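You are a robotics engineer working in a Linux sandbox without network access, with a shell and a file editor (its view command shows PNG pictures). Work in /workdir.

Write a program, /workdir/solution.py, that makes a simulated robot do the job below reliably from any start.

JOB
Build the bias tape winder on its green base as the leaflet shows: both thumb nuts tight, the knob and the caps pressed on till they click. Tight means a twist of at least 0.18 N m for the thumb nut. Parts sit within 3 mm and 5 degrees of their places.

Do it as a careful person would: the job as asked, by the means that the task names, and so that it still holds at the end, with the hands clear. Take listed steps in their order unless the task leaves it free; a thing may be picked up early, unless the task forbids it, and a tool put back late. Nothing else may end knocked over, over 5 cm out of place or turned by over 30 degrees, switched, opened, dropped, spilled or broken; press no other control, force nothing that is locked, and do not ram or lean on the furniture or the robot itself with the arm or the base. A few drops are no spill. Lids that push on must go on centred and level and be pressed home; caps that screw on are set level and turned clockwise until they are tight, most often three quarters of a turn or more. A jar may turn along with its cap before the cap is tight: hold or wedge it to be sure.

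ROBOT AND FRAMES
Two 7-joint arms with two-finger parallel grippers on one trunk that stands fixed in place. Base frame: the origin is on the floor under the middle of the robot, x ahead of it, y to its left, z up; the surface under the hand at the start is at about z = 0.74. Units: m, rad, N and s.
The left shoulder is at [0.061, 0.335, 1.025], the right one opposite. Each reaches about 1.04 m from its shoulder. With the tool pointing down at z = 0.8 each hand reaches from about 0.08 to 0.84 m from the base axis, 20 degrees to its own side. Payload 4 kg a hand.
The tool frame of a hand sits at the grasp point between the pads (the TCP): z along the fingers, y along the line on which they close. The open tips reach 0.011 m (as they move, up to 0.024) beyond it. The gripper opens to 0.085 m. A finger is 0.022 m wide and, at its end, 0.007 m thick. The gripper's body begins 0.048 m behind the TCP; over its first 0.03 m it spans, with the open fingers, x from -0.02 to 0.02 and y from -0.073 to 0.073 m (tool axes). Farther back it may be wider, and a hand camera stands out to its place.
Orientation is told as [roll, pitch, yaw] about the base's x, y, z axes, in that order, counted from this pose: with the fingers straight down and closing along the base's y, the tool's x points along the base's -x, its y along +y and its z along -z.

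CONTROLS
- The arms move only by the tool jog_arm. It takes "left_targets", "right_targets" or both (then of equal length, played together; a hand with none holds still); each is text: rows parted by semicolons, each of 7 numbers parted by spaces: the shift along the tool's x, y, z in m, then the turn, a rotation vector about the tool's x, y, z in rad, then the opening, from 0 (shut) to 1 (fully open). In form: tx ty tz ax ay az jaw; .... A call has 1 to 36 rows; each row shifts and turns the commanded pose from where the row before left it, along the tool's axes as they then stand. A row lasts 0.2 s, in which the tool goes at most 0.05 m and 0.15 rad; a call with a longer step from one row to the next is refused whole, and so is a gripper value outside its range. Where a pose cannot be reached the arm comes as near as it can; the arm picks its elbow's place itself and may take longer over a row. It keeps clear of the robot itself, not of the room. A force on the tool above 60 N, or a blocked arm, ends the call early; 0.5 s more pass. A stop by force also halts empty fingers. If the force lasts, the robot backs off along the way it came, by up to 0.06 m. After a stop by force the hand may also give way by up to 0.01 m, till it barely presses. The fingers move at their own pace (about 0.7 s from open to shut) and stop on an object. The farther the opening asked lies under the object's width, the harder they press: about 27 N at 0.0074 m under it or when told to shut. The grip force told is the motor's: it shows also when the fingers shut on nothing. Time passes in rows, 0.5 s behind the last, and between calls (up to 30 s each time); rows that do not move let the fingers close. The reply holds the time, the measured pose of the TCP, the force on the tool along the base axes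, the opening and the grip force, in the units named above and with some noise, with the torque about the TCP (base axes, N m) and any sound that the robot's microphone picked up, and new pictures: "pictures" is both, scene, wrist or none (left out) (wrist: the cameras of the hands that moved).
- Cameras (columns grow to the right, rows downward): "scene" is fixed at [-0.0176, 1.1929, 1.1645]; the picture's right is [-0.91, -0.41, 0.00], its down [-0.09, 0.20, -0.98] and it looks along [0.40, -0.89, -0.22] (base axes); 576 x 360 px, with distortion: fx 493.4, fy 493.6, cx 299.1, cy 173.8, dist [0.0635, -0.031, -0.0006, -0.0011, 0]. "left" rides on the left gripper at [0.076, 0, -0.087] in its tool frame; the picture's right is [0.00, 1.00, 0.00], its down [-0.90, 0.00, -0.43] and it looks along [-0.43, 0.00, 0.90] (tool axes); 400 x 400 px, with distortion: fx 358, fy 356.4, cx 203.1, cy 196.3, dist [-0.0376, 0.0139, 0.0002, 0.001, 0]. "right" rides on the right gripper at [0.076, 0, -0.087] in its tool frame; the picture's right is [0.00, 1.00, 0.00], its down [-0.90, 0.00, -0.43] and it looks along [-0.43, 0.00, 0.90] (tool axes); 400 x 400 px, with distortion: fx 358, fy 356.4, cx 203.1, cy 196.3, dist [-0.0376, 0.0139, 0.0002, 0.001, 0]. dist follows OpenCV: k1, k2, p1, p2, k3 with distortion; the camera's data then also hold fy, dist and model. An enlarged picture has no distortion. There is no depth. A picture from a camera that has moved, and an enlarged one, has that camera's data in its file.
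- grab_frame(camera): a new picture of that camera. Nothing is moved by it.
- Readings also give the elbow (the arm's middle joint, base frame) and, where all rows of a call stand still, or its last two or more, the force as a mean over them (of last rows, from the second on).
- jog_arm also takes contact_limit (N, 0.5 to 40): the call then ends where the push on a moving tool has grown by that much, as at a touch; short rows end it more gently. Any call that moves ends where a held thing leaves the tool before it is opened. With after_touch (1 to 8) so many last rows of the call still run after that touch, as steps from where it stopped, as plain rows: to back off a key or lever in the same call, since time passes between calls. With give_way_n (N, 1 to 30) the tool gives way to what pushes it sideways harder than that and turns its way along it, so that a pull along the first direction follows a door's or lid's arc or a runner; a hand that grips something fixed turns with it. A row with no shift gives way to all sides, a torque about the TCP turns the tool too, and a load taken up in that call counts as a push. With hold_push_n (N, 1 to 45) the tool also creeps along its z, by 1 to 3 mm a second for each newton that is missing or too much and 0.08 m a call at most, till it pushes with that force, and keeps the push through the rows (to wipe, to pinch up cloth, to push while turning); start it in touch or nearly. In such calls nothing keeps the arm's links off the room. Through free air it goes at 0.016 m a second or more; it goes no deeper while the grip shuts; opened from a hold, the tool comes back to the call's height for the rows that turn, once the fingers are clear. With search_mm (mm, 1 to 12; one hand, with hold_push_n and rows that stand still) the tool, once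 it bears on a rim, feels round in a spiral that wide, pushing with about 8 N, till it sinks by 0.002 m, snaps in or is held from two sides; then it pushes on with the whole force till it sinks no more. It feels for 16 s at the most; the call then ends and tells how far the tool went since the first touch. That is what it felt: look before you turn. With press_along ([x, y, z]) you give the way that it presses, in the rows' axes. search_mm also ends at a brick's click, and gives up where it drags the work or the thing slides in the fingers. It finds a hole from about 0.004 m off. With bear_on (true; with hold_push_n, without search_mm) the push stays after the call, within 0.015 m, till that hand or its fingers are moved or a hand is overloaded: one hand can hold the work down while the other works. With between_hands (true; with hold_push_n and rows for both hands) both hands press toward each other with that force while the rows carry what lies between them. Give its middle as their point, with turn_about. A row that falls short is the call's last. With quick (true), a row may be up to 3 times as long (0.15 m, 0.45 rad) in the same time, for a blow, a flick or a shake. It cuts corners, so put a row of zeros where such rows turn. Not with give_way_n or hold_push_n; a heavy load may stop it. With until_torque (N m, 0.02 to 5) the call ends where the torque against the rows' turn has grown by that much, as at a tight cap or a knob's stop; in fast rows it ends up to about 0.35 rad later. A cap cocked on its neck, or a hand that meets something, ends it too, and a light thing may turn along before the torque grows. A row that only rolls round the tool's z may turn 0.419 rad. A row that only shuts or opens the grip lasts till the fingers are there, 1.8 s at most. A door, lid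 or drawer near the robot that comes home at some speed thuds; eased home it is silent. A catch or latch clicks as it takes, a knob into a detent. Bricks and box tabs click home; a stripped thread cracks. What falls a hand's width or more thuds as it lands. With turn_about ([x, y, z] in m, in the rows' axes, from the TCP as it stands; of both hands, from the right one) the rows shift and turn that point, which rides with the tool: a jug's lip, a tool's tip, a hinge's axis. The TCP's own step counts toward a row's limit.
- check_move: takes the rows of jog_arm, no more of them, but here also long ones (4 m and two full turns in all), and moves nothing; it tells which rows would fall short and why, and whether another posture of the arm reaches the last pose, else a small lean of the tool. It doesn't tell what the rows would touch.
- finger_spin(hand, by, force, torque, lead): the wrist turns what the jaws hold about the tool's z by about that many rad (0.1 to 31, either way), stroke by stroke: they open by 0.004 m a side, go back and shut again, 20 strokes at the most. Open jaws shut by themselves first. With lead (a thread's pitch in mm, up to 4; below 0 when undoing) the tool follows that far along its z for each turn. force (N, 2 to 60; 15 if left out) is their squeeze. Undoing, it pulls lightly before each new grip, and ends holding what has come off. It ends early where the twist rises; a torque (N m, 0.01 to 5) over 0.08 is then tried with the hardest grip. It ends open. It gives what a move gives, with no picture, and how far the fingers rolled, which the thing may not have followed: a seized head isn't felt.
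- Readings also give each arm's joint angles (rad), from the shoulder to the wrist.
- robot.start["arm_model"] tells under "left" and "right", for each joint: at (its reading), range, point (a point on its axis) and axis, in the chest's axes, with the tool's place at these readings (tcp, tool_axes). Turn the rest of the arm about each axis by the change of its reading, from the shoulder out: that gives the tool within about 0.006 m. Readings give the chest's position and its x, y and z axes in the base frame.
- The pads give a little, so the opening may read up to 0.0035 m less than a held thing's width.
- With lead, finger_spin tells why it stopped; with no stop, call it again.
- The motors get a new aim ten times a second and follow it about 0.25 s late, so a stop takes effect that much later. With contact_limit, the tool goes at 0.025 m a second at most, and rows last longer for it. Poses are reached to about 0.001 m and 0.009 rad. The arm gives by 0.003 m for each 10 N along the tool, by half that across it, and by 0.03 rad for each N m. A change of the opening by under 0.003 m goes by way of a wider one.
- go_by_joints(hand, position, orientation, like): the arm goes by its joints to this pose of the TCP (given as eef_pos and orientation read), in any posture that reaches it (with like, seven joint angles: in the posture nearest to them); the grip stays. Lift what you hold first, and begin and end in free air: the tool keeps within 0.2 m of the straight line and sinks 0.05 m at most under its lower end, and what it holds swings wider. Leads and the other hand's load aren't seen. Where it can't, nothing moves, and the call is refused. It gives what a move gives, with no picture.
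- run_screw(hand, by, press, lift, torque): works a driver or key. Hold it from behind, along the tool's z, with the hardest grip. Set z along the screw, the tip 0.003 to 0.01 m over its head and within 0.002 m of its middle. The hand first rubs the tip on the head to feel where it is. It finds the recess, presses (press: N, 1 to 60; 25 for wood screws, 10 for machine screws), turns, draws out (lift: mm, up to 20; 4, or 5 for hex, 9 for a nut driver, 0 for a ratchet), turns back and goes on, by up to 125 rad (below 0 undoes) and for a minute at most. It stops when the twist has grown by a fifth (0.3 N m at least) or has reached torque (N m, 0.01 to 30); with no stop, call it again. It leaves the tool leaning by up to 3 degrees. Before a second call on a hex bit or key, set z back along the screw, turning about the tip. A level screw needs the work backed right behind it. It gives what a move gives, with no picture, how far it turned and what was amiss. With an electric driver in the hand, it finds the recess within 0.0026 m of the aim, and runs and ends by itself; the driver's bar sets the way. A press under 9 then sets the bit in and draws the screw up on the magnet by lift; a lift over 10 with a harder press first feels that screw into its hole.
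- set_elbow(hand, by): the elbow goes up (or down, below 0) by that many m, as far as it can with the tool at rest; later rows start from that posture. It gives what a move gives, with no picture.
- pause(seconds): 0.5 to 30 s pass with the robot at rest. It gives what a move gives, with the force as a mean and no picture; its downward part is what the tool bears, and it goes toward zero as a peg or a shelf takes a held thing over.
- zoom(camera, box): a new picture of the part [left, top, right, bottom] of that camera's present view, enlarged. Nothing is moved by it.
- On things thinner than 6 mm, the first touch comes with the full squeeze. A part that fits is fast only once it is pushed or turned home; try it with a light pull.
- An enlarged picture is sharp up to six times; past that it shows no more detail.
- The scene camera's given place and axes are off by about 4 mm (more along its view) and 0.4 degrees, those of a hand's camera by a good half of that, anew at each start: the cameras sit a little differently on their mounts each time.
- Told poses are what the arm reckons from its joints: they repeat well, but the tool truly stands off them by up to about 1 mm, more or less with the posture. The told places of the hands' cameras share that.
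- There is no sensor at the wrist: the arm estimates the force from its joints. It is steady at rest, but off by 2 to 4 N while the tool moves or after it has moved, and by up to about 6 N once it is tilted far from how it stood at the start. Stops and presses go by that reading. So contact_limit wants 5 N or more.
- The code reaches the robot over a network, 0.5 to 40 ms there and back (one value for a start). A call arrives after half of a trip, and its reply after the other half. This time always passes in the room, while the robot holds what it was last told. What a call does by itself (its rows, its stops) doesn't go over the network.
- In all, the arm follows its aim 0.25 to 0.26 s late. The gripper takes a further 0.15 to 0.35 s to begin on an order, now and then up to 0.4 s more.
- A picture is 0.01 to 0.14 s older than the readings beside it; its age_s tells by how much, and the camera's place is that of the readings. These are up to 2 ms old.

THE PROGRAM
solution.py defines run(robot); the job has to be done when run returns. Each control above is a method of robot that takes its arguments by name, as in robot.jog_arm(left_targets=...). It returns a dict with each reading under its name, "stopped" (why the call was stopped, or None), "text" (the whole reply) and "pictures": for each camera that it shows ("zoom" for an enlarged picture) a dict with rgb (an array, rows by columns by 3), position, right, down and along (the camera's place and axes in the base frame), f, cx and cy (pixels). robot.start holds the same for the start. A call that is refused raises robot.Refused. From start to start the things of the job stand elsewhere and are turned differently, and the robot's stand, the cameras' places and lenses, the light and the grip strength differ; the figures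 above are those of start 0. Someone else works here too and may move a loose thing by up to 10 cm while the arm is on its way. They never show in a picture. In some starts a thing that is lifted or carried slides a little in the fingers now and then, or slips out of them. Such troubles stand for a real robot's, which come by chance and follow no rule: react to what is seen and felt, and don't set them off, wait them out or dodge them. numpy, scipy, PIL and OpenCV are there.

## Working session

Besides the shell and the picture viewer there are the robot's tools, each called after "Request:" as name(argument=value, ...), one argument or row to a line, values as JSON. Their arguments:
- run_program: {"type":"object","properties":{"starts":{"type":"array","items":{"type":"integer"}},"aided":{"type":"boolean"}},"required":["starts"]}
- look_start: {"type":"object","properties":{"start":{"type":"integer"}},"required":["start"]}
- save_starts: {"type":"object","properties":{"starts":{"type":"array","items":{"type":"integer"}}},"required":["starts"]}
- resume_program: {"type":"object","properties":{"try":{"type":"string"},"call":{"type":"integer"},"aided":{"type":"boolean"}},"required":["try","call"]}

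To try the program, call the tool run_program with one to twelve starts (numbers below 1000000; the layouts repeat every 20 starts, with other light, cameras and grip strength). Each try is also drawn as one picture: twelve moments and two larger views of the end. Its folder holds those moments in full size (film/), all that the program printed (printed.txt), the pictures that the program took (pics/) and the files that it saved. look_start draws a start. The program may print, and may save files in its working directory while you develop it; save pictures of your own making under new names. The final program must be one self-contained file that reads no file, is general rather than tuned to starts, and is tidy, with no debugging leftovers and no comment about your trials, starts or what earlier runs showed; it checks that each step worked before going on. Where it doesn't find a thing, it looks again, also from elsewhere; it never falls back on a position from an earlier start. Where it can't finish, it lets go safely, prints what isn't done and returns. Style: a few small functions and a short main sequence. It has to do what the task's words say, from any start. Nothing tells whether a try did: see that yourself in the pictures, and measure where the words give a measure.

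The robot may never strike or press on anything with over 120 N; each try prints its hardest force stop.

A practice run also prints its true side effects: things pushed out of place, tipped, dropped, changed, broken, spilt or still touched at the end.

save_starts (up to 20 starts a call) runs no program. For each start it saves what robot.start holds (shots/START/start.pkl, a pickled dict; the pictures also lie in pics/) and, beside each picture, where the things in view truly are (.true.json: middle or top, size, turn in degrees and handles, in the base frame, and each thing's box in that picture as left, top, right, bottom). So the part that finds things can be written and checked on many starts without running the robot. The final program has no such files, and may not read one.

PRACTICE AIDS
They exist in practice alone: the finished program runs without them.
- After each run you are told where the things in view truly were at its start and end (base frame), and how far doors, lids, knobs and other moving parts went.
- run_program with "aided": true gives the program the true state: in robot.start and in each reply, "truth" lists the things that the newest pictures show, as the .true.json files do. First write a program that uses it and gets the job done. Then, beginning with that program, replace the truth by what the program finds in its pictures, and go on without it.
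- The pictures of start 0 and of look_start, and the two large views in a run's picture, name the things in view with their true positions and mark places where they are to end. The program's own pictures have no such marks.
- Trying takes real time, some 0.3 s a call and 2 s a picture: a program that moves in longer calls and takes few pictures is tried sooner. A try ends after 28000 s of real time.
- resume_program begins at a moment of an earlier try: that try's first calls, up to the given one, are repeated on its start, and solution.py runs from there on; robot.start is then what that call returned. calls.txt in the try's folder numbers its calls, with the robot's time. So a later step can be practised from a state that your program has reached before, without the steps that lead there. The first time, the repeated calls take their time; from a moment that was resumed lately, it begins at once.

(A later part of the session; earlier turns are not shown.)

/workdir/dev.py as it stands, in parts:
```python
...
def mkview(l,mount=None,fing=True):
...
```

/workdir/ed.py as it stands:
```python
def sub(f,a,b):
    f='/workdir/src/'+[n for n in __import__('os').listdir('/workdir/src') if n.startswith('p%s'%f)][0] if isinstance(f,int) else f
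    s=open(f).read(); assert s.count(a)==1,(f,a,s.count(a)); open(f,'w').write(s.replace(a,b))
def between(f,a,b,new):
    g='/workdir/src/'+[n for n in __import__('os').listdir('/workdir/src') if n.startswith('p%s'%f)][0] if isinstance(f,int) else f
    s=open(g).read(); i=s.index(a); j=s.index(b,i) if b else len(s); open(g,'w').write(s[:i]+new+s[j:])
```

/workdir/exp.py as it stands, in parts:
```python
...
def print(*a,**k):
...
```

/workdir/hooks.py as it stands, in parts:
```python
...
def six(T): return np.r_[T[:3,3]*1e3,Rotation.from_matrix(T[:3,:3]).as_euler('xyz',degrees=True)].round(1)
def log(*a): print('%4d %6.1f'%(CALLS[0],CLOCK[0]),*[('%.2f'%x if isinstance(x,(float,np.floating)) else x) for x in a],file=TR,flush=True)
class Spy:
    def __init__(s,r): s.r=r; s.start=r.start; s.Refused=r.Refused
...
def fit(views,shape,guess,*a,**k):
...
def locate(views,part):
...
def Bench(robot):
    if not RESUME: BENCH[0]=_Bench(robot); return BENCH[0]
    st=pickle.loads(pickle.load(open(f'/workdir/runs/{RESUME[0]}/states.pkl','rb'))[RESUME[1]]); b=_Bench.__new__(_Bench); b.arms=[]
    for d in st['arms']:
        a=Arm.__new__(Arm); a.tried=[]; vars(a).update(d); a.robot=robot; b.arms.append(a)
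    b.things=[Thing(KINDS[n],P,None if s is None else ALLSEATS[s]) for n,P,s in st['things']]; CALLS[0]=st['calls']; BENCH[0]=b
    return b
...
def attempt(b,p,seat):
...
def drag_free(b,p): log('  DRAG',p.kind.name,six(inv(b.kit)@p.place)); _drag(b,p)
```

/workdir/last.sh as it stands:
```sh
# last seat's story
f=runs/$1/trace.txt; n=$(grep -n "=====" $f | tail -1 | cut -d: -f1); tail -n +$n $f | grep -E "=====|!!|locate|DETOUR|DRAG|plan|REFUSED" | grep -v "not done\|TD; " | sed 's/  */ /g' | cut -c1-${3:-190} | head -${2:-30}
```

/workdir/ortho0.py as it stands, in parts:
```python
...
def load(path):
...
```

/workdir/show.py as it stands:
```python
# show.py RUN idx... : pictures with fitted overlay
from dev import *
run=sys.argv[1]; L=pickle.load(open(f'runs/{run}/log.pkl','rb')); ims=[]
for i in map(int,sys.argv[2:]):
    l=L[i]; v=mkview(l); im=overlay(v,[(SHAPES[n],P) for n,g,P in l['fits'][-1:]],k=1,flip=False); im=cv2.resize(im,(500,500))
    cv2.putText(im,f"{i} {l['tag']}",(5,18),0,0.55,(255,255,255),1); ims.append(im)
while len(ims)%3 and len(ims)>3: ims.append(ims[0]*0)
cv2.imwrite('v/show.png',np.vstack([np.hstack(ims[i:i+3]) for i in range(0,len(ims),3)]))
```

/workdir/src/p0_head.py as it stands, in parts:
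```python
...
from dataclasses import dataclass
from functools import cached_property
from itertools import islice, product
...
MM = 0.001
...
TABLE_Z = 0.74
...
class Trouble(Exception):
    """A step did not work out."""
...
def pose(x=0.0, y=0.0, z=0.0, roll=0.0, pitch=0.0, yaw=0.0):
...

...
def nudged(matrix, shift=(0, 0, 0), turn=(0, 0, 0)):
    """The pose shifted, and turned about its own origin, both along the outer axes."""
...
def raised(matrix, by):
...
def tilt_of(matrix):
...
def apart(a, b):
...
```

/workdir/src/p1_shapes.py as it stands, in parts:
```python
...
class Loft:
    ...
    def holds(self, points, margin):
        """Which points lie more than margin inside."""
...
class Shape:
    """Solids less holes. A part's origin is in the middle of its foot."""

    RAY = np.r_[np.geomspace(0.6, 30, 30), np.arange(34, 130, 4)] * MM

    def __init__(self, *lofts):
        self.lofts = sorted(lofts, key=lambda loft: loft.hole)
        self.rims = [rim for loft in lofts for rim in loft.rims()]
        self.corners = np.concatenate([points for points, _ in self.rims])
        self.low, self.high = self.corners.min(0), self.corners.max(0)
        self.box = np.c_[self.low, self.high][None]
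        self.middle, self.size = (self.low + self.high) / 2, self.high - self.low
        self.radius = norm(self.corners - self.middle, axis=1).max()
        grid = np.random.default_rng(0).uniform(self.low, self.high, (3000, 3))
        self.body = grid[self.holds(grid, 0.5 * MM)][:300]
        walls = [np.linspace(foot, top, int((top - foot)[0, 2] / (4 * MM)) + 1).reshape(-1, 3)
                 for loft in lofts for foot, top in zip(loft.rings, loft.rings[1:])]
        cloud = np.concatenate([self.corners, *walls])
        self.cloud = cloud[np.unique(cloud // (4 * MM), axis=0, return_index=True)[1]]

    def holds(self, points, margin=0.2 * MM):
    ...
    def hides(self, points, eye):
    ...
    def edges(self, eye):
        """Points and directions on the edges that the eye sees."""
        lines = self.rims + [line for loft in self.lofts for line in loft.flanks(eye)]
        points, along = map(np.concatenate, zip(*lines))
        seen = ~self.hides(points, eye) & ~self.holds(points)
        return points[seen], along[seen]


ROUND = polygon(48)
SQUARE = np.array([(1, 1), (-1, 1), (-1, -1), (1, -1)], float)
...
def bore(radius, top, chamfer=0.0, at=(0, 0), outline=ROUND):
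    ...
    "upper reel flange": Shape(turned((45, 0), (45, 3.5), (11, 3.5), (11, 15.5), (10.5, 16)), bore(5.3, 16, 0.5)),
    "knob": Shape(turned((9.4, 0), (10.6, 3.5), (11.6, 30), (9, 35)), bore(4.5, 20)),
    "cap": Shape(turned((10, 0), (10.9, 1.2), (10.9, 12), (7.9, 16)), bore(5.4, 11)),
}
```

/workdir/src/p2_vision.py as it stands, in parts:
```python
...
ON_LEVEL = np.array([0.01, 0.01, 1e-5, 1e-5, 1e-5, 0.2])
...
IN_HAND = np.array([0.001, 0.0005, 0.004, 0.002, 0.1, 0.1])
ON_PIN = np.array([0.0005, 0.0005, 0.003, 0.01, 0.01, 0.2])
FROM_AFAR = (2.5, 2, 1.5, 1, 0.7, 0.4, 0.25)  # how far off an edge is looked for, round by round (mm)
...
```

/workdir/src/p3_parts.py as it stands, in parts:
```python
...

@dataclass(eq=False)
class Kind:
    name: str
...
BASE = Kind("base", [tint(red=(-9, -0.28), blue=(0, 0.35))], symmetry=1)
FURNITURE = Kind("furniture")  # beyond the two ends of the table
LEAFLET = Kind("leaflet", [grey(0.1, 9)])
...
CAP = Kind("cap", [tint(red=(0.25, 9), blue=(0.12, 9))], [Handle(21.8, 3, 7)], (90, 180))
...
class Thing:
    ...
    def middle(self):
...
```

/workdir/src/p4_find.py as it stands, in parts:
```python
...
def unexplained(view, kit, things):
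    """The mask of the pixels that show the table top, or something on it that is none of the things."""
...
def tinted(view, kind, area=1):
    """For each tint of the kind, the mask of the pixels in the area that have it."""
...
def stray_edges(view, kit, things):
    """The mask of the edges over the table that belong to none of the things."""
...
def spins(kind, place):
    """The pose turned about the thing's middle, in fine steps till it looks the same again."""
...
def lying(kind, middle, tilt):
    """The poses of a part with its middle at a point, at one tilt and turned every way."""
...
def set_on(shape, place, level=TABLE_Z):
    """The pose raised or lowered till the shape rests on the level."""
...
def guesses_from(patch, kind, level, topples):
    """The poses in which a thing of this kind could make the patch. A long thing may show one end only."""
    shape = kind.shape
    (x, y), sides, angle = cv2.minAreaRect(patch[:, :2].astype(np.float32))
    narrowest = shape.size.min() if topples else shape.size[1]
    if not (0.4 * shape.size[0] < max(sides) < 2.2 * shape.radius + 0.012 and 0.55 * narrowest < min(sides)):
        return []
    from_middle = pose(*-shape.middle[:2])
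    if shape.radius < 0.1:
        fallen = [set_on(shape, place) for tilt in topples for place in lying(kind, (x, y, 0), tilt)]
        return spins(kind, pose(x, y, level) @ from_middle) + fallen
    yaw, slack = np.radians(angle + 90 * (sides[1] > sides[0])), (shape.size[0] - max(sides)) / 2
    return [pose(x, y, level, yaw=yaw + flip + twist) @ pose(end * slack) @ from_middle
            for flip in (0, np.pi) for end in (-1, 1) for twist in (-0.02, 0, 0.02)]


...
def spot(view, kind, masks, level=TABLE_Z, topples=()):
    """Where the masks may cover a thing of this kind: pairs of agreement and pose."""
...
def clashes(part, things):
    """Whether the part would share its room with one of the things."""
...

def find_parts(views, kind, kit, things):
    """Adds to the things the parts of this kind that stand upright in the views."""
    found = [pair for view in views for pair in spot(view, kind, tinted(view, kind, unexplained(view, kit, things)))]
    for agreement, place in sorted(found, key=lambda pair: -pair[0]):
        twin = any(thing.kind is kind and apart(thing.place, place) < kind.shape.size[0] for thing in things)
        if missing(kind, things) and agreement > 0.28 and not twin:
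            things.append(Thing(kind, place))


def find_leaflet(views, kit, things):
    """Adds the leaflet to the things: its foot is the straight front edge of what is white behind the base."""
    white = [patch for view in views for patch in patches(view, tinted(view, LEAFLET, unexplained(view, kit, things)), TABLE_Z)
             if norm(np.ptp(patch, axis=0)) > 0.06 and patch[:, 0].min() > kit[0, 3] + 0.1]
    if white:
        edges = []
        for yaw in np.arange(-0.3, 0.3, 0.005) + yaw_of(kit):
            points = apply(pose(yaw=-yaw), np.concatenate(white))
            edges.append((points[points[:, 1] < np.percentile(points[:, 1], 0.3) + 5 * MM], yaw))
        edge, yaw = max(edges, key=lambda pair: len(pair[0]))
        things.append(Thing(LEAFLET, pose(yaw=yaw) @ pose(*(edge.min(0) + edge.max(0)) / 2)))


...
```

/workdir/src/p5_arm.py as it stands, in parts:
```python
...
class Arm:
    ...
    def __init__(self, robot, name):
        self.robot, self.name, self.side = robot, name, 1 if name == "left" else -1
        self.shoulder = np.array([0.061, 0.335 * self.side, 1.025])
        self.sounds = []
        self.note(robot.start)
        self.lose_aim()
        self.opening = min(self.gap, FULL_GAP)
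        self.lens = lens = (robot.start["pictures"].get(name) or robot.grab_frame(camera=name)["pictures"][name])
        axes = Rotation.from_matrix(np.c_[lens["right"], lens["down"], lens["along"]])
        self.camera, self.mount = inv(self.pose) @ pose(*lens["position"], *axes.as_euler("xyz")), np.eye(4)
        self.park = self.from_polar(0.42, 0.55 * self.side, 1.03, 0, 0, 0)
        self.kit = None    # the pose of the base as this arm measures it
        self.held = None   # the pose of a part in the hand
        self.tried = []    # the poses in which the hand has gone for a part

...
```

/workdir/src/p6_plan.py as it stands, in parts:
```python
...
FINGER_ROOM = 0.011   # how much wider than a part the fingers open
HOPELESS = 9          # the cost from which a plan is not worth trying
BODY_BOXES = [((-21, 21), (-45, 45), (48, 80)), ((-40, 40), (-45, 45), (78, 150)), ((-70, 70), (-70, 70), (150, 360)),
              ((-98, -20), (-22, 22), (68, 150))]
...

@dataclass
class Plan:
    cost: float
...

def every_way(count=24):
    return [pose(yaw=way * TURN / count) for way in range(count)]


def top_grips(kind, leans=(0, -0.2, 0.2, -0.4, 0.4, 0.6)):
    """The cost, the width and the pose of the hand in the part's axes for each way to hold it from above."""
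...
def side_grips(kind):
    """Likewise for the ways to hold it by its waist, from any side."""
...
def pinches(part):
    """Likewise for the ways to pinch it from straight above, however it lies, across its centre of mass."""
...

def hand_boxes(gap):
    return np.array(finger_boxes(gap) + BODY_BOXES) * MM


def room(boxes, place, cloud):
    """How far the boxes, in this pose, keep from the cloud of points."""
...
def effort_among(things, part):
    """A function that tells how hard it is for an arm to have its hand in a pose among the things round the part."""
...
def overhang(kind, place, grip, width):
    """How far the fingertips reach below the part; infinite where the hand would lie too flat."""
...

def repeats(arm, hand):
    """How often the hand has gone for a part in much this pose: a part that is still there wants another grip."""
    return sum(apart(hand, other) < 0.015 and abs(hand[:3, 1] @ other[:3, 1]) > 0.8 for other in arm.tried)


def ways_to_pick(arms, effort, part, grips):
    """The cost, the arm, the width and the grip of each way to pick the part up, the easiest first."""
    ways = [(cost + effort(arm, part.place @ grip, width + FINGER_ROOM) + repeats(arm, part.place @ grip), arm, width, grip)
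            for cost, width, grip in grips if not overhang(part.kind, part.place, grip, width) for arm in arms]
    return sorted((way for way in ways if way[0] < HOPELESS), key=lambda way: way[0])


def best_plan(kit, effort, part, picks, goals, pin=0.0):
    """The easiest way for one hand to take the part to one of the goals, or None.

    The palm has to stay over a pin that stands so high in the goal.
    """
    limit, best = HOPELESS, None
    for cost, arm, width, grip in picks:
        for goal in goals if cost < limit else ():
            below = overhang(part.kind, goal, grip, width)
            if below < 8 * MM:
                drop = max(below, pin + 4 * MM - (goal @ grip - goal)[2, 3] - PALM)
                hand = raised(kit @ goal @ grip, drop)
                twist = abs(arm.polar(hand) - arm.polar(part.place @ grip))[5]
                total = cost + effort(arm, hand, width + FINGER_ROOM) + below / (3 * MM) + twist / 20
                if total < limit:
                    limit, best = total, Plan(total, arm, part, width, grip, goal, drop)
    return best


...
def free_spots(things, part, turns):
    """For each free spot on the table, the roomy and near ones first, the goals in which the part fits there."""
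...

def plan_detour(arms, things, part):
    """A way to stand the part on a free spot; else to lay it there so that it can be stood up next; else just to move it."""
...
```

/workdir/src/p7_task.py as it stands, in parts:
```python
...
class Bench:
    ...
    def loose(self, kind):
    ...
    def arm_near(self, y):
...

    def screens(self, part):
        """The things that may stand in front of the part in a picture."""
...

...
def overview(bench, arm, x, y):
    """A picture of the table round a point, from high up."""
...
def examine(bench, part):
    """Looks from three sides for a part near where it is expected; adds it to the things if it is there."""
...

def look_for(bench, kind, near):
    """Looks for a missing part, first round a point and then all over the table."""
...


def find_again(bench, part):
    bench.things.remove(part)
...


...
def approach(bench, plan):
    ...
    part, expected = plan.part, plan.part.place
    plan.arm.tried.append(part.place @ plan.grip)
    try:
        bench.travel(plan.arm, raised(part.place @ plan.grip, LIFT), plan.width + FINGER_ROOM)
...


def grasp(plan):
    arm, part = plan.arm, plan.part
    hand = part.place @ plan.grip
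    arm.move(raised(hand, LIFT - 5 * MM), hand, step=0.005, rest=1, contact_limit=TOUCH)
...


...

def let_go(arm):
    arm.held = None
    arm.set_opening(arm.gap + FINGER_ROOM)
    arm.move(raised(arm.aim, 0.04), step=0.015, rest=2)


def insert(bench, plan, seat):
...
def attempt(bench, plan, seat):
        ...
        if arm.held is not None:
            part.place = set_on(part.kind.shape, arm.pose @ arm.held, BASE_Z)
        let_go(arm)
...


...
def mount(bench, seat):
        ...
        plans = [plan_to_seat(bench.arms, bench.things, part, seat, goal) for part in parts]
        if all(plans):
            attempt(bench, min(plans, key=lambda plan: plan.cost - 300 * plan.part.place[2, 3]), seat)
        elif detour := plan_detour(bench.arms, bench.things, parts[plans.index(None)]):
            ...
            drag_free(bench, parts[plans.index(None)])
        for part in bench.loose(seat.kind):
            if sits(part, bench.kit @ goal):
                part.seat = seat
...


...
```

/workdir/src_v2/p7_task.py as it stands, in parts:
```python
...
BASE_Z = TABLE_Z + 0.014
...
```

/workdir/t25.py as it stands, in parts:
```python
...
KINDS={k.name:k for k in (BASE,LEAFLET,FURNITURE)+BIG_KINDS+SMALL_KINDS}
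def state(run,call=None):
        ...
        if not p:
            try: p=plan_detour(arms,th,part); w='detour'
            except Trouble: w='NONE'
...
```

```bash
cd /workdir && for s in 6 9 11; do echo "--- $s"; sh last.sh 020_start$s 20 170; done
```

```text
--- 6
 289 665.0 ===== 8 bridge plate real 1247
 289 665.0 plan right 0.39 leans [0. 0.] drop 0 at [648.4 -19.2 740. -0. 0. -86.9] to [ 0. 0. 33. 0. 0. 0.]
 298 688.6 !! TESTDROP 8 15 z 0.89
 314 715.1 locate 68 bridge plate from [517. 15. 758.] at [514. 17. 826.] tilt 10 agr [0.19 0.18 0.05] err [-69.1 4. 74.8] tilt 24
 329 751.2 locate 72 bridge plate from [588. 13. 744.] at [583. 13. 751.] tilt 24 agr [0.79 0.9 0.83] err [-0.1 -0.4 0.5] tilt 24
 329 751.2 DRAG bridge plate [ 2.7 64.2 -6.2 -23.6 -0. -0.1]
 349 801.3 locate 75 bridge plate from [583. 13. 751.] at [600. 11. 745.] tilt 1 agr [0.7 0.81 0.88] err [ 0. -0.9 0.8] tilt 0
 349 801.3 plan left 3.96 leans [0.01 0. ] drop 0 at [600.1 10.9 740.8 0.7 0. -91.3] to [ 0. 0. 33. 0. 0. 0.]
 354 826.4 !! the fingers met something at the bridge plate; looking for it
 368 847.3 locate 79 bridge plate from [600. 11. 745.] at [600. 11. 745.] tilt 1 agr [0.75 0.78 0.87] err [ 0.2 -1. 1. ] tilt 0
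 368 847.3 plan right 3.99 leans [0.01 0. ] drop 0 at [600.2 10.9 741. 0.7 0. -91.3] to [ 0. 0. 33. 0. 0. 0.]
 375 875.7 !! the fingers met something at the bridge plate; looking for it
 391 905.2 locate 83 bridge plate from [600. 12. 745.] at [600. 11. 744.] tilt 1 agr [0.78 0.78 0.88] err [ 0.1 -0.8 -0. ] tilt 0
 391 905.2 plan left 5.32 leans [0.01 0. ] drop 0 at [600.1 11. 740. 0.7 0. -91.3] to [ 0. 0. 33. 0. 0. 0.]
 396 927.3 !! the fingers met something at the bridge plate; looking for it
 410 946.7 locate 87 bridge plate from [600. 11. 744.] at [600. 11. 744.] tilt 1 agr [0.79 0.77 0.88] err [ 0.1 -1.1 0.4] tilt 0
 410 946.7 plan right 5.28 leans [0.01 0. ] drop 0 at [600.2 10.7 740.4 0.7 0. -91.3] to [ 0. 0. 33. 0. 0. 0.]
 417 975.0 !! the fingers met something at the bridge plate; looking for it
 433 1003.0 locate 91 bridge plate from [600. 12. 744.] at [600. 11. 744.] tilt 1 agr [0.78 0.78 0.88] err [ 0.2 -1. 0.3] tilt 0
 433 1003.0 plan left 5.52 leans [0.01 0. ] drop 0 at [600.2 10.8 740.3 0.7 0. -91.3] to [ 0. 0. 33. 0. 0. 0.]
--- 9
 931 2305.1 ===== 18 cap real 3911
 931 2305.1 plan right 1.07 leans [0. 0.] drop 0 at [ 398.8 -296.4 740. -0. -0. 2.8] to [ 60.1 0. 89. 0. 0. 120. ]
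 940 2325.6 !! TESTDROP 17 23 z 0.89
 953 2343.6 locate 175 cap from [467. -45. 762.] at [431. -56. 812.] tilt 87 agr [0. 0. 0.83]
 984 2398.2 locate 183 cap from [433. -44. 751.] at [432. -47. 744.] tilt 0 agr [0. 0. 0.]
 998 2434.2 locate 186 cap from [499. 152. 751.] at [486. 163. 735.] tilt 38 agr [0. 0. 0.]
1015 2475.2 locate 190 cap from [461. -94. 748.] at [ 436. -101. 744.] tilt 0 agr [0. 0. 0.]
1030 2509.3 locate 194 cap from [ 438. -121. 751.] at [ 457. -102. 791.] tilt 129 agr [0.16 0.29 0.32]
1045 2543.3 locate 198 cap from [484. -94. 748.] at [ 447. -108. 804.] tilt 153 agr [0.38 0. 0.21]
1062 2580.9 locate 202 cap from [476. 59. 751.] at [457. 42. 781.] tilt 80 agr [0.64 0. 0. ]
1092 2647.2 locate 209 cap from [ 662. -441. 751.] at [ 651. -461. 743.] tilt 90 agr [0.23 0.43 0.15]
1104 2675.4 locate 212 cap from [ 354. -443. 751.] at [ 356. -448. 772.] tilt 87 agr [0.12 0.43 0.07]
1126 2724.8 locate 217 cap from [ 505. -432. 751.] at [ 504. -453. 751.] tilt 110 agr [0.13 0.03 0.39]
1141 2757.0 locate 221 cap from [ 506. -439. 751.] at [ 511. -459. 752.] tilt 83 agr [0.45 0.13 0.14]
1153 2786.3 locate 224 cap from [ 805. -433. 751.] at [ 798. -455. 731.] tilt 84 agr [0.52 0.17 0.08]
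1165 2812.0 !! giving up: a cap is not to be found
--- 11
 678 1707.4 ===== 17 cap real 3129
 678 1707.4 plan right 0.94 leans [0. 0.] drop 0 at [386.5 3.9 740. 0. -0. -0.8] to [-67.8 0. 57. 0. 0. 90. ]
 685 1728.3 !! TESTDROP 11 17 z 0.86
 701 1757.2 locate 139 cap from [518. 133. 762.] at [509. 133. 803.] tilt 117 agr [0.16 0.36 0.49]
 716 1792.3 locate 143 cap from [348. 94. 748.] at [348. 94. 749.] tilt 180 agr [0.79 0.81 0.87]
 716 1792.3 DETOUR left 4.68 leans [0.64 0.93] drop 3 at [ 347.9 94.4 757.5 -180. 0. -1.5] to [ 5.7 -120.6 -3.1 -90. -30. 45. ]
 739 1861.1 locate 147 cap from [402. 65. 754.] at [394. 71. 752.] tilt 90 agr [0.45 0.49 0.52]
 739 1861.1 DETOUR left 2.03 leans [0.43 0.43] drop 0 at [388.8 65.3 752.2 90. 0. 135.7] to [ 5.6 -120.7 -3.1 90. 0. -135. ]
 761 1919.9 locate 151 cap from [402. 65. 751.] at [394. 73. 753.] tilt 90 agr [0.43 0.45 0.51]
 761 1919.9 DETOUR right 2.22 leans [0.03 0.03] drop 0 at [388.2 67.5 752.5 90. 0. 134.8] to [ -44.4 -120.7 -3.1 90. 0. -135. ]
 787 1988.2 locate 155 cap from [403. 115. 751.] at [401. 116. 753.] tilt 90 agr [0.45 0.47 0.51]
 787 1988.2 DETOUR left 2.06 leans [0.17 0.17] drop 0 at [395. 110.6 752.7 90. -0. 135. ] to [ -44.4 -120.7 -3.1 90. 0. -135. ]
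 810 2045.5 locate 159 cap from [402. 115. 751.] at [402. 116. 753.] tilt 90 agr [0.56 0.47 0.53]
 810 2045.5 DETOUR left 2.12 leans [0.63 0.63] drop 0 at [396.6 110.1 752.8 90. 0. 135. ] to [ -44.4 -120.7 -3.1 90. 0. -135. ]
 833 2104.1 locate 163 cap from [402. 115. 751.] at [402. 117. 753.] tilt 90 agr [0.54 0.45 0.49]
 833 2104.1 DETOUR right 2.23 leans [0.03 0.03] drop 0 at [396.7 111.5 753.2 90. -0. 134.1] to [ -44.4 -120.7 -3.1 90. 0. -135. ]
 859 2171.9 locate 167 cap from [403. 115. 751.] at [401. 114. 752.] tilt 90 agr [0.47 0.46 0.52]
 859 2171.9 DETOUR left 3.05 leans [0.53 0.53] drop 0 at [395.6 108.6 752.2 90. 0. 134.3] to [ 5.6 -120.7 -3.1 90. 0. -135. ]
 882 2232.2 locate 171 cap from [402. 65. 751.] at [402. 66. 751.] tilt 90 agr [0.42 0.45 0.53]
 882 2232.2 DETOUR left 2.23 leans [0.17 0.17] drop 0 at [396.5 60.7 751.5 90. -0. 134.7] to [ -44.4 -120.7 -3.1 90. 0. -135. ]
```

```bash
cd /workdir && python show.py 020_start2 121 122 123 && cp v/show.png v/a.png && python show.py 020_start6 78 79 80 && cp v/show.png v/b.png && python show.py 020_start9 175 176 178 && python -c "
import cv2,numpy as np
cv2.imwrite('v/show.png',cv2.resize(np.vstack([cv2.imread(f'v/{n}.png') for n in ('a','b','show')]),None,fx=.9,fy=.9,interpolation=cv2.INTER_AREA))"; awk '$1>=350 && $1<=376' runs/020_start6/trace.txt | grep CONTACT | cut -c1-200
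```

```text
 354  826.4   > jog_arm {'contact_limit': 9} z 770.3 F [-0.3, 0.9, 2.2] T [-0.07, 0.25, 0.31] gap 48.80 0.10 stopped in row 13 (left hand): CONTACT
```

View /workdir/v/show.png

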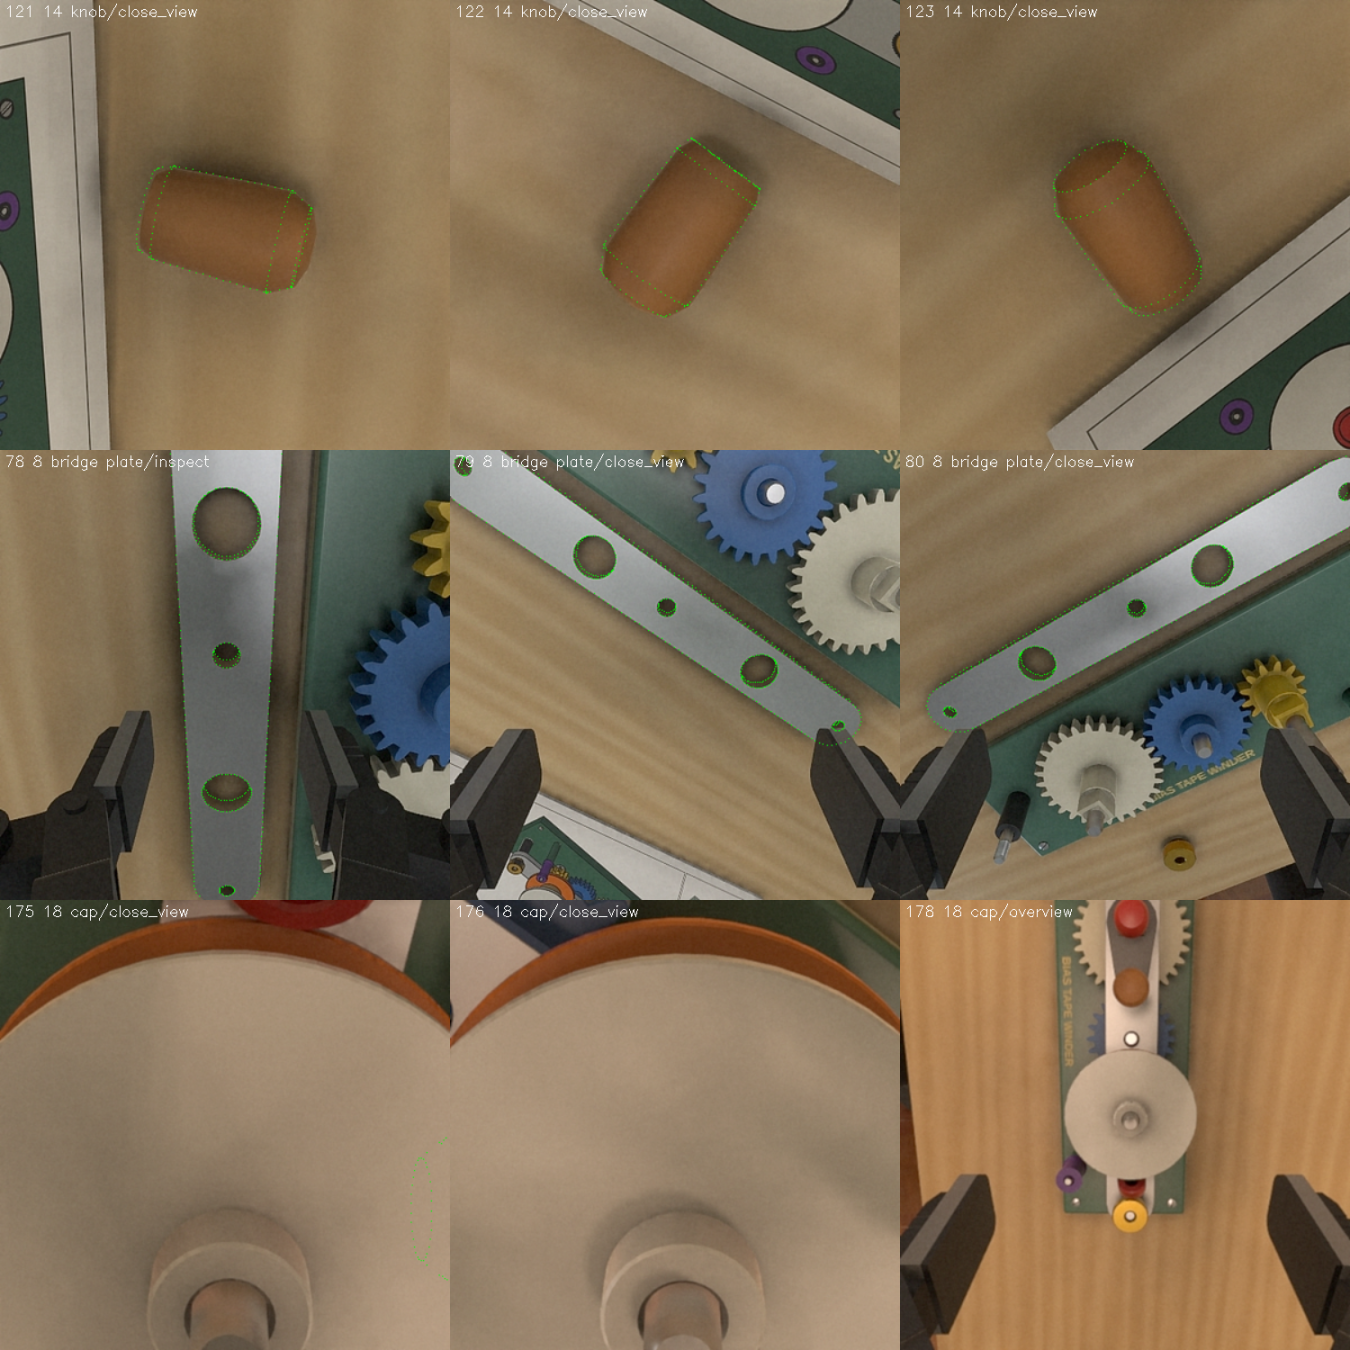

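```bash
cd /workdir && rm -rf src_v3 && cp -r src src_v3 && python - <<'EOF'
from ed import *
# smooth shapes
sub(1,'''    """Solids less holes. A part's origin is in the middle of its foot."""
''','''    """Solids less holes. A part's origin is in the middle of its foot. Smooth sides show only their outline."""
''')
sub(1,'''    def __init__(self, *lofts):
        self.lofts = sorted(lofts, key=lambda loft: loft.hole)
''','''    def __init__(self, *lofts, smooth=False):
        self.lofts, self.smooth = sorted(lofts, key=lambda loft: loft.hole), smooth
''')
sub(1,'''        seen = ~self.hides(points, eye) & ~self.holds(points)
''','''        seen = ~self.hides(points, eye) & ~self.holds(points)
        if self.smooth:
            on_ends = np.abs(points[:, 2] - self.middle[2]) > self.size[2] / 2 - MM
            seen &= on_ends | ~self.hides(points, 2 * points - eye)
''')
sub(1,'''bore(4.5, 20)),''','''bore(4.5, 20), smooth=True),''')
sub(1,'''bore(5.4, 11)),''','''bore(5.4, 11), smooth=True),''')
# planner
between(6,'def repeats(','def best_plan(','''def repeats(arm, hand):
    """How often the hand has failed to get a part in much this pose."""
    return sum(apart(hand, other) < 0.015 and abs(hand[:3, 1] @ other[:3, 1]) > 0.8 for other in arm.misses)


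def ways_to_pick(arms, effort, part, grips, most=HOPELESS):
    """The cost, the arm, the width and the grip of each way to pick the part up with at most so much effort, best first."""
    ways = []
    for cost, width, grip in grips:
        if not overhang(part.kind, part.place, grip, width) and room(hand_boxes(width + 4 * MM), grip, part.kind.shape.cloud) > 0:
            efforts = {arm: effort(arm, part.place @ grip, width + FINGER_ROOM) + repeats(arm, part.place @ grip) for arm in arms}
            ways += [(cost + efforts[arm], arm, width, grip) for arm in arms if efforts[arm] < most]
    return sorted(ways, key=lambda way: way[0])


''')
between(6,'def plan_detour(',None,'''def stands_up(arms, kit, effort, kind, goal):
    """Whether a part that lies in the goal is easy to stand up on the spot."""
    part = Thing(kind, kit @ goal)
    picks = ways_to_pick(arms, effort, part, side_grips(kind), ROOMY)
    plan = best_plan(kit, effort, part, picks, [pose(*goal[:2, 3], TABLE_Z - BASE_Z) @ way for way in every_way(12)])
    return plan and plan.cost < HOPELESS - 2


def plan_detour(arms, things, part):
    """A way to stand the part on a free spot; else to lay it there so that it can be stood up next; else just to move it."""
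    kind, kit, effort = part.kind, things[0].place, effort_among(things, part)
    grips = [*top_grips(kind, (0, -0.3, 0.3, 0.6, 0.8)), *side_grips(kind), *pinches(part)]
    stood = [pose(roll=roll) @ way for roll in (0, np.pi)[:1 + kind.reversible] for way in every_way()]
    laid = [way @ pose(roll=np.radians(tilt)) for tilt in kind.topples if tilt % 180 for way in every_way(8)]
    moved = [way @ nudged(part.place, -part.place[:3, 3]) for way in every_way()]
    for most, turns in (ROOMY, stood), (ROOMY, laid or moved), (HOPELESS, stood), (HOPELESS, laid), (HOPELESS, moved):
        picks, spots = ways_to_pick(arms, effort, part, grips, most), list(islice(free_spots(things, part, turns), 14))
        for goals in (sum(spots[:2], []), sum(spots[2::3], [])) if picks else ():
            if turns is laid:
                goals = [goal @ way for goal in goals if stands_up(arms, kit, effort, kind, goal)
                         for way in every_way(kind.symmetry or 24)]
            if plan := best_plan(kit, effort, part, picks, goals):
                return plan
    return None
''')
sub(6,'''HOPELESS = 9          # the cost from which a plan is not worth trying
''','''ROOMY = 2             # the effort up to which a hand has room to spare
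HOPELESS = 9          # the cost from which a plan is not worth trying
''')
sub(6,'''def every_way(count=24):''','''@cache
def every_way(count=24):''')
sub(6,'''def hand_boxes(gap):''','''@cache
def hand_boxes(gap):''')
sub(0,'from functools import cached_property','from functools import cache, cached_property')
sub(5,'''        self.tried = []    # the poses in which the hand has gone for a part''','''        self.misses = []   # the poses in which the hand has gone for a part and not got it''')
sub(7,'''    plan.arm.tried.append(part.place @ plan.grip)
''','''    plan.arm.misses.append(part.place @ plan.grip)
''')
sub(7,'''        grasp(plan)
        try:''','''        grasp(plan)
        bench.forget_misses()
        try:''')
sub(7,'''    def screens(self, part):''','''    def forget_misses(self):
        for arm in self.arms:
            arm.misses.clear()

    def screens(self, part):''')
sub(7,'''    let_go(arm)
    find_again(bench, part)


def goal_of''','''    let_go(arm)
    bench.forget_misses()
    find_again(bench, part)


def goal_of''')
between(7,'''        if all(plans):
''','''        for part in bench.loose(seat.kind):
            if sits''','''        plan = min(plans, key=lambda plan: plan.cost - 300 * plan.part.place[2, 3]) if all(plans) else None
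        part = parts[plans.index(plan)]
        stuck = sum(len(arm.misses) for arm in bench.arms) > 2
        if plan and not stuck:
            attempt(bench, plan, seat)
        elif not stuck and (detour := plan_detour(bench.arms, bench.things, part)):
            attempt(bench, detour, None)
        else:
            drag_free(bench, part)
''')
sub(6,'''@dataclass
class Plan:''','''@dataclass(eq=False)
class Plan:''')
# parts that land on the winder
sub(4,'''def find_parts(''','''def fallen(kind, place, things):
    """The pose in which a part would end if it sank straight down, onto one of the things or the table."""
    lowest = set_on(kind.shape, place)
    for height in np.arange(0.11, 0, -0.004):
        if clashes(Thing(kind, raised(lowest, height - 0.008)), things):
            return raised(lowest, height)
    return lowest


def find_parts(''')
sub(4,'''        fallen = [set_on(shape, place) for tilt in topples for place in lying(kind, (x, y, 0), tilt)]
        return spins(kind, pose(x, y, level) @ from_middle) + fallen''','''        toppled = [set_on(shape, place, level) for tilt in topples for place in lying(kind, (x, y, 0), tilt)]
        return spins(kind, pose(x, y, level) @ from_middle) + toppled''')
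sub(7,'''set_on(part.kind.shape, arm.pose @ arm.held, BASE_Z)''','''fallen(part.kind, arm.pose @ arm.held, [thing for thing in bench.things if thing is not part])''')
between(7,'def look_for(','def find_again(','''def sightings(view, kind, things):
    """Where the view may show a missing part, on the table or on top of the winder, the likeliest first."""
    kit, twins = things[0].place, [thing for thing in things if thing.kind is kind]
    masks = [mask for known in (things, things[1:]) for mask in tinted(view, kind, unexplained(view, kit, known))]
    low = spot(view, kind, masks + [stray_edges(view, kit, things)], TABLE_Z, kind.topples)
    high = [(agreement, place) for agreement, place in
            spot(view, kind, tinted(view, kind, unexplained(view, kit, twins)), BASE_Z + 0.04, kind.topples)
            if room(BASE.shape.box, kit, [place[:3, 3]]) < 0.01]
    likely = []
    for agreement, place in sorted([*low, *high], key=lambda pair: -pair[0]):
        if agreement > 0.2 and not clashes(Thing(kind, place), likely):
            likely.append(Thing(kind, place))
    return likely


def look_for(bench, kind, near):
    """Looks for a missing part, first round a point and then all over the table."""
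    grid = [bench.kit[:2, 3] + step for step in product((-0.11, 0.04, 0.19), (-0.38, -0.22, -0.05, 0.05, 0.22, 0.38))]
    examined = []
    for x, y in [near, *sorted(grid, key=lambda point: norm(point - near))]:
        likely = [part for part in sightings(overview(bench, bench.arm_near(y), x, y), kind, bench.things)
                  if sum(norm(other.middle - part.middle) < 0.015 for other in examined) < 2][:3]
        if any(examine(bench, part) for part in likely):
            return
        examined += likely
    raise Trouble(f"a {kind.name} is not to be found")


''')
s=open('src/p7_task.py').read(); i=s.index('def sightings('); j=s.index('def look_for(')
open('src/p7_task.py','w').write(s[:i]+s[j:]); sub(4,'def find_leaflet(',s[i:j]+'def find_leaflet(')
EOF
sed -i 's/a.tried=\[\]; vars(a).update(d)/a.misses=[]; vars(a).update(d)/' hooks.py t25.py
sed -i "s/            try: p=plan_detour(arms,th,part); w='detour'/            p=plan_detour(arms,th,part); w='detour' if p else 'NONE'/; /except Trouble: w='NONE'/d" t25.py
(python t25.py 020_start1:202 020_start11:716 018_start3 > o1.txt 2>&1 &  python t25.py 020_start1:256 020_start11:739 018_start15 > o2.txt 2>&1; wait); cat o1.txt o2.txt; cat t20.py
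```

```text
Traceback (most recent call last):
  File "/workdir/t25.py", line 11, in <module>
    run,*c=run.split(':'); arms,th,seat=state(run,*map(int,c))
                                        ~~~~~^^^^^^^^^^^^^^^^^
  File "/workdir/t25.py", line 5, in state
    S=pickle.load(open(f'runs/{run}/states.pkl','rb')); st=pickle.loads(S[call or max(S)]); arms=[]
                                                                        ~^^^^^^^^^^^^^^^^
KeyError: 202
Traceback (most recent call last):
  File "/workdir/t25.py", line 11, in <module>
    run,*c=run.split(':'); arms,th,seat=state(run,*map(int,c))
                                        ~~~~~^^^^^^^^^^^^^^^^^
  File "/workdir/t25.py", line 5, in state
    S=pickle.load(open(f'runs/{run}/states.pkl','rb')); st=pickle.loads(S[call or max(S)]); arms=[]
                                                                        ~^^^^^^^^^^^^^^^^
KeyError: 256
from dev import *
KINDS={k.name:k for k in (BASE,LEAFLET)+BIG_KINDS+SMALL_KINDS}
class R: pass
C=pickle.load(open('v/drops.pkl','rb'))
for i,c in enumerate(C):
    if len(c['close'])<2 or i%2!=int(sys.argv[1]): continue
    r=R(); r.start=pickle.load(open(f"shots/{c['s']}/start.pkl",'rb')); arms=[Arm(r,'left'),Arm(r,'right')]
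    k=KINDS[c['name']]; V=[mkview(l) for l in c['close']]; t=c['t']
    th=[Thing(KINDS[n],P) for n,P in c['over']['things']]; th.append(Thing(FURNITURE,th[0].place))
    part=Thing(k,pose(*t['centre'],yaw=np.radians(t['yaw']))@pose(*-k.shape.middle)); part.place=locate(V,part); cl=clashes(part,th); th.append(part)
    seat=[s for s in SEATS if s.kind is k][0]; t0=time.time()
    p=plan_to_seat(arms,th,part,seat,pose(*np.r_[seat.at or (-24,0),seat.foot]*MM)); w='direct'
    if not p:
        try: p=plan_detour(arms,th,part); w='detour'
        except Trouble: w='NONE'
    print(i,k.name,'t',t['tilt'],'clash'*int(cl),w,'%.0fs'%(time.time()-t0),*((p.arm.name,round(p.cost,1),np.array([tilt_of(part.place@p.grip),tilt_of(p.goal@p.grip),tilt_of(p.goal)]),round(p.drop*1e3)) if p else ()),flush=True)
```

```bash
cd /workdir && sed -i 's/S\[call or max(S)\]/S[max(c for c in S if c<=(call or 1e9))]/' t25.py && (python t25.py 020_start1:202 020_start11:716 018_start3 > o1.txt 2>&1 &  python t25.py 020_start1:256 020_start11:739 018_start15 > o2.txt 2>&1; wait); cat o1.txt o2.txt
```

```text
020_start1 small gear [-223.74 -116.4    10.05  110.     -0.    -51.79] detour 98s left 2.2 [0.25 0.25] 24 0 [-180.57 -106.67    8.68  110.     -0.    -66.8 ]
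020_start11 cap [ 406.82 -134.03  -14.     -0.      0.     89.58] direct 2s right 1.7 [0. 0.] 22 0 [-67.8   0.   57.    0.    0.  135. ]
020_start11 cap [ -29.45 -169.57    3.49  180.      0.     88.49] detour 34s left 5.4 [0.94 0.63] 22 2 [ -42.   -115.02   -3.12   90.     15.    -90.  ]
018_start3 thrust collar [  32.33   35.13    0.94   -8.16   -4.92 -155.01] direct 1s left 1.8 [0.23 0.2 ] 20 28 [  60.1    0.     0.     0.     0.  -150. ]
020_start1 small gear [-234.35 -100.68    9.57  110.     -0.    -44.89] detour 70s left 2.2 [0.25 0.25] 24 0 [-250.    136.14    8.68  110.      0.      0.  ]
020_start11 cap [ 406.82 -134.03  -14.     -0.      0.     89.58] direct 3s right 1.7 [0. 0.] 22 0 [-67.8   0.   57.    0.    0.  135. ]
020_start11 cap [  -0.36 -128.72   -1.75   90.     -0.   -134.32] detour 26s left 2.1 [0.33 0.33] 22 0 [ -42.   -115.02   -3.12   90.      0.    -90.  ]
018_start15 thumb nut [-110.88 -151.33    3.97  180.      0.     91.11] detour 67s left 5.1 [0.64 0.93] 28 3 [-255.64    5.67   -0.32   90.     30.     45.  ]
```

```bash
cd /workdir && cat > t28.py <<'EOF'
from t25 import *
arms,th,seat=state('020_start1',202); kind=KINDS[sys.argv[1]]; kit=th[0].place
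th=[t for t in th if t.kind in (BASE,LEAFLET,FURNITURE) or t.seat]
effort=effort_among(th,None); grips=list(side_grips(kind)); print(kind.name,six(kit))
for spot in [(-0.25,-0.1),(-0.25,0.0),(-0.25,0.115),(-0.1,-0.115),(-0.1,0.115),(0.3,0)]:
    out=[]
    for way in every_way(8):
        goal=set_on(kind.shape,pose(*spot)@way@pose(roll=np.radians(kind.topples[0]))@pose(*-kind.shape.middle),TABLE_Z-BASE_Z)
        part=Thing(kind,kit@goal); picks=ways_to_pick(arms,effort,part,grips)
        p=best_plan(kit,effort,part,picks,[pose(*spot,TABLE_Z-BASE_Z)@w for w in every_way(12)])
        out.append('%.1f(%.1f %.2f)'%(p.cost,effort(p.arm,part.place@p.grip,p.width+FINGER_ROOM),tilt_of(part.place@p.grip)) if p else '   --   ')
    print(spot,*out,flush=True)
EOF
(python t28.py "small gear" > o1.txt 2>&1 & python t28.py "thumb nut" > o2.txt 2>&1; wait); cat o1.txt o2.txt
```

```text
small gear [467.98 -34.9  753.99   0.     0.   -90.01]
(-0.25, -0.1)    --       --       --       --       --       --       --       --   
(-0.25, 0.0)    --       --       --    5.7(2.3 1.12)    --       --       --       --   
(-0.25, 0.115) 3.4(0.9 1.12)    --    4.2(1.2 0.72)    --       --    7.2(1.7 0.72) 6.5(1.1 0.72)    --   
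(-0.1, -0.115)    --       --       --       --       --       --       --       --   
(-0.1, 0.115)    --       --    3.9(1.3 1.12) 8.8(5.5 0.76)    --    4.1(1.5 0.72) 3.6(1.1 1.12) 5.4(1.3 0.72)
(0.3, 0)    --       --       --       --       --       --       --    4.3(1.7 0.72)
thumb nut [467.98 -34.9  753.99   0.     0.   -90.01]
(-0.25, -0.1)    --       --    5.1(0.9 0.67) 5.7(1.4 0.87)    --       --       --       --   
(-0.25, 0.0) 3.8(0.1 0.57) 3.8(0.4 0.67)    --    2.6(0.4 0.97) 4.2(0.5 0.67) 3.2(1.0 0.97) 3.8(0.2 0.67)    --   
(-0.25, 0.115) 2.6(0.4 0.97) 4.6(1.2 0.87) 2.6(0.5 0.97) 6.0(0.5 0.47) 8.4(1.1 0.47) 3.3(0.1 0.57) 3.2(0.0 0.57) 3.8(0.7 0.57)
(-0.1, -0.115)    --    3.8(0.0 0.57) 3.8(0.1 0.57) 8.7(3.4 0.57)    --    3.9(0.2 0.57) 4.7(1.0 0.57)    --   
(-0.1, 0.115)    --    3.4(0.4 0.47) 3.0(0.7 0.97) 4.6(0.8 0.47)    --    3.1(0.1 0.57) 2.8(0.6 0.97) 3.5(0.5 0.67)
(0.3, 0)    --    4.8(1.2 0.57) 3.8(0.1 0.57) 3.8(0.1 0.57) 3.9(0.2 0.57) 3.9(0.1 0.57) 3.6(0.4 0.47) 3.5(0.7 0.67)
```

```bash
cd /workdir && python - <<'EOF'
from ed import *
between(6,'''        picks, spots = ways_to_pick(arms, effort, part, grips, most)''',None,'''        picks = ways_to_pick(arms, effort, part, grips, most)
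        for goals in islice(free_spots(things, part, turns), 0, 48, 2) if picks else ():
            if turns is laid:
                goals = [goal @ way for goal in goals if stands_up(arms, kit, effort, kind, goal)
                         for way in every_way(kind.symmetry or 24)]
            plan = best_plan(kit, effort, part, picks, goals)
            if plan and (plan.cost < FAIR or most > ROOMY):
                return plan
    return None
''')
sub(6,'plan.cost < HOPELESS - 2','plan.cost < FAIR - 1')
sub(6,'''HOPELESS = 9 ''','''FAIR = 6              # the cost up to which a plan is good enough to look no further
HOPELESS = 9 ''')
EOF
sed -i "s/        try: p=plan_detour(arms,th,part); w='detour'/        p=plan_detour(arms,th,part); w='detour' if p else 'NONE'/; /except Trouble: w='NONE'/d" t20.py
( (python t25.py 020_start1:202 020_start11:716; python t20.py 0) > o1.txt 2>&1 &  (python t25.py 020_start1:256 020_start11:739 018_start15; python t20.py 1) > o2.txt 2>&1; wait); cat o1.txt o2.txt | grep -v direct
```

```text
Still running in the background as job /tmp/bash_jobs.1000/47df0bd38bcc (pid 6216).
```

```bash
cd /workdir && cat /tmp/bash_jobs.1000/47df0bd38bcc/stdout | sed 's/  */ /g' | cut -c1-170
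```

```text
020_start1 small gear [-223.74 -116.4 10.05 110. -0. -51.79] detour 61s left 2.2 [0.25 0.25] 24 0 [-250. 136.14 8.68 110. 0. 0. ]
020_start11 cap [ -29.45 -169.57 3.49 180. 0. 88.49] detour 16s left 5.4 [0.94 0.63] 22 2 [ -42. -115.02 -3.12 90. 15. -90. ]
6 bridge pillar t 90 detour 10s right 5.4 [0. 0. 1.57] 0
10 guide roller t 90 detour 1s right 2.7 [0.53 1.04 3.14] 0
24 bridge pillar t 90 detour 14s right 3.5 [0. 0. 1.57] 0
28 thumb nut t 90 clash NONE 220s
42 bridge pillar t 90 detour 8s left 3.1 [0. 0. 1.57] 0
54 thrust collar t 90 detour 72s left 5.0 [0.13 0.13 1.57] 0
60 bridge pillar t 90 detour 2s left 4.0 [0.53 1.04 3.14] 0
64 thumb nut t 180 detour 54s right 4.7 [0.64 0.93 1.57] 3
66 crank arm t 90 detour 2s left 4.1 [0.5 1.1 0. ] 0
78 small gear t 110 detour 78s left 2.2 [0.25 0.25 1.92] 0
82 thumb nut t 170 detour 26s left 4.4 [0.71 1.03 1.57] 1
84 guide roller t 90 detour 14s left 6.6 [0. 0. 1.57] 0
88 reel core t 90 detour 37s right 2.1 [0.23 0.23 1.57] 0
98 bridge pillar t 90 detour 10s right 4.2 [0. 0. 1.57] 0
114 bridge pillar t 90 detour 1s right 4.0 [0.47 1.1 0. ] 0
118 guide roller t 90 detour 22s left 4.0 [0. 0. 1.57] 0
130 small gear t 99 detour 2s right 3.2 [0.62 1.1 0. ] 0
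132 bridge pillar t 90 detour 1s left 4.7 [1.07 0.5 0. ] 0
020_start1 small gear [-234.35 -100.68 9.57 110. -0. -44.89] detour 70s left 2.2 [0.25 0.25] 24 0 [-300. 181.14 8.68 110. 0. 0. ]
020_start11 cap [ -0.36 -128.72 -1.75 90. -0. -134.32] detour 28s left 2.1 [0.33 0.33] 22 0 [ 8. -115.02 -3.12 90. 0. -90. ]
018_start15 thumb nut [-110.88 -151.33 3.97 180. 0. 91.11] detour 62s left 5.1 [0.64 0.93] 28 3 [-255.64 5.67 -0.32 90. 30. 45. ]
1 thrust collar t 90 detour 22s left 4.0 [0.1 0.13 1.57] 0
7 bridge pillar t 90 detour 2s left 4.6 [0.93 0.64 3.14] 0
9 thumb nut t 180 detour 77s left 4.4 [0.64 0.93 1.57] 3
11 crank arm t 90 detour 2s left 2.5 [0.38 1.2 0. ] 0
27 thumb nut t 90 detour 39s right 5.2 [0. 0. 1.57] 0
29 guide roller t 90 detour 1s right 3.1 [0.53 1.04 3.14] 0
49 knob t 87 detour 3s left 5.5 [0.42 1.1 0. ] 0
65 guide roller t 90 detour 2s right 4.5 [0.63 0.94 3.14] 0
97 bridge pillar t 90 detour 2s left 3.6 [0.63 0.94 3.14] 0
```

```bash
cd /workdir && cat > t29.py <<'EOF'
from t25 import *
from collections import defaultdict
R=defaultdict(list)
def screens(l,P,k):
    part=Thing(k,P); out=[]
    for n,Q in l['things']:
        t=Thing(KINDS[n],Q)
        if t.kind not in (LEAFLET,FURNITURE) and not (t.kind is k and apart(P,Q)<0.02) and norm(t.middle-part.middle)<t.kind.shape.radius+k.shape.radius+0.03: out.append((t.kind.shape,Q))
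    return out
for s in sys.argv[1:]:
    L=pickle.load(open(f'runs/020_start{s}/log.pkl','rb')); i=0
    while i<len(L):
        l=L[i]; w=l['tag'].split('/')[1]; i+=1
        if not l['fits'] or l['fits'][-1][0] not in('knob','cap'): continue
        n,g,P=l['fits'][-1]; k=KINDS[n]; v=mkview(l)
        if w=='close_view':
            V=[mkview(x) for x in L[i-1:i+2]]; i+=2
            for v in V: v.screens+=screens(l,g,k)
            Q=locate(V,Thing(k,g)); T=[t for t in l['truth'] if n in t['name']]; e=min([norm(Thing(k,Q).middle-t['centre']) for t in T],default=1)
            print(s,i-3,n,np.array([v.agreement(k.shape,Q) for v in V]),'err %.0f'%(e*1e3),'moved %.0f'%(apart(P,Q)*1e3),'axis %.2f'%(P[:3,2]@Q[:3,2]),flush=True)
            continue
        if w=='inspect': v.screens+=screens(l,g,k)
        Q=fit([v],k.shape,g,IN_HAND,FROM_AFAR,l['pose']) if w=='check_hold' else fit([v],k.shape,g,ON_PIN if g[2,3]>0.79 else ON_LEVEL)
        a=v.agreement(k.shape,Q); k.shape.smooth=False; b=v.agreement(k.shape,P); k.shape.smooth=True
        R[n,w,g[2,3]>0.79].append([b,a,norm((P-Q)[:2,3])*1e3,abs(P-Q)[2,3]*1e3,np.degrees(tilt_of(inv(P)@Q))])
for k,v in R.items(): v=np.array(v); print(k,len(v),'min',v[:,:2].min(0),'mean',v.mean(0),'max',v[:,2:].max(0))
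EOF
(python t29.py 2 9 0 7 > o1.txt 2>&1 & python t29.py 8 10 12 5 > o2.txt 2>&1; wait); cat o1.txt o2.txt
python - <<'EOF'
import sys; sys.argv=['x']
from t25 import *
L=pickle.load(open(f'runs/020_start9/log.pkl','rb'))
for l in [l for l in L[178:] if 'overview' in l['tag']][:6]:
    print([(p.middle*1e3).round().tolist()+[round(np.degrees(tilt_of(p.place)))] for p in sightings(mkview(l),CAP,[Thing(KINDS[n],P) for n,P in l['things']])])
EOF
```

```text
Still running in the background as job /tmp/bash_jobs.1000/c8af09d87689 (pid 6414).
```

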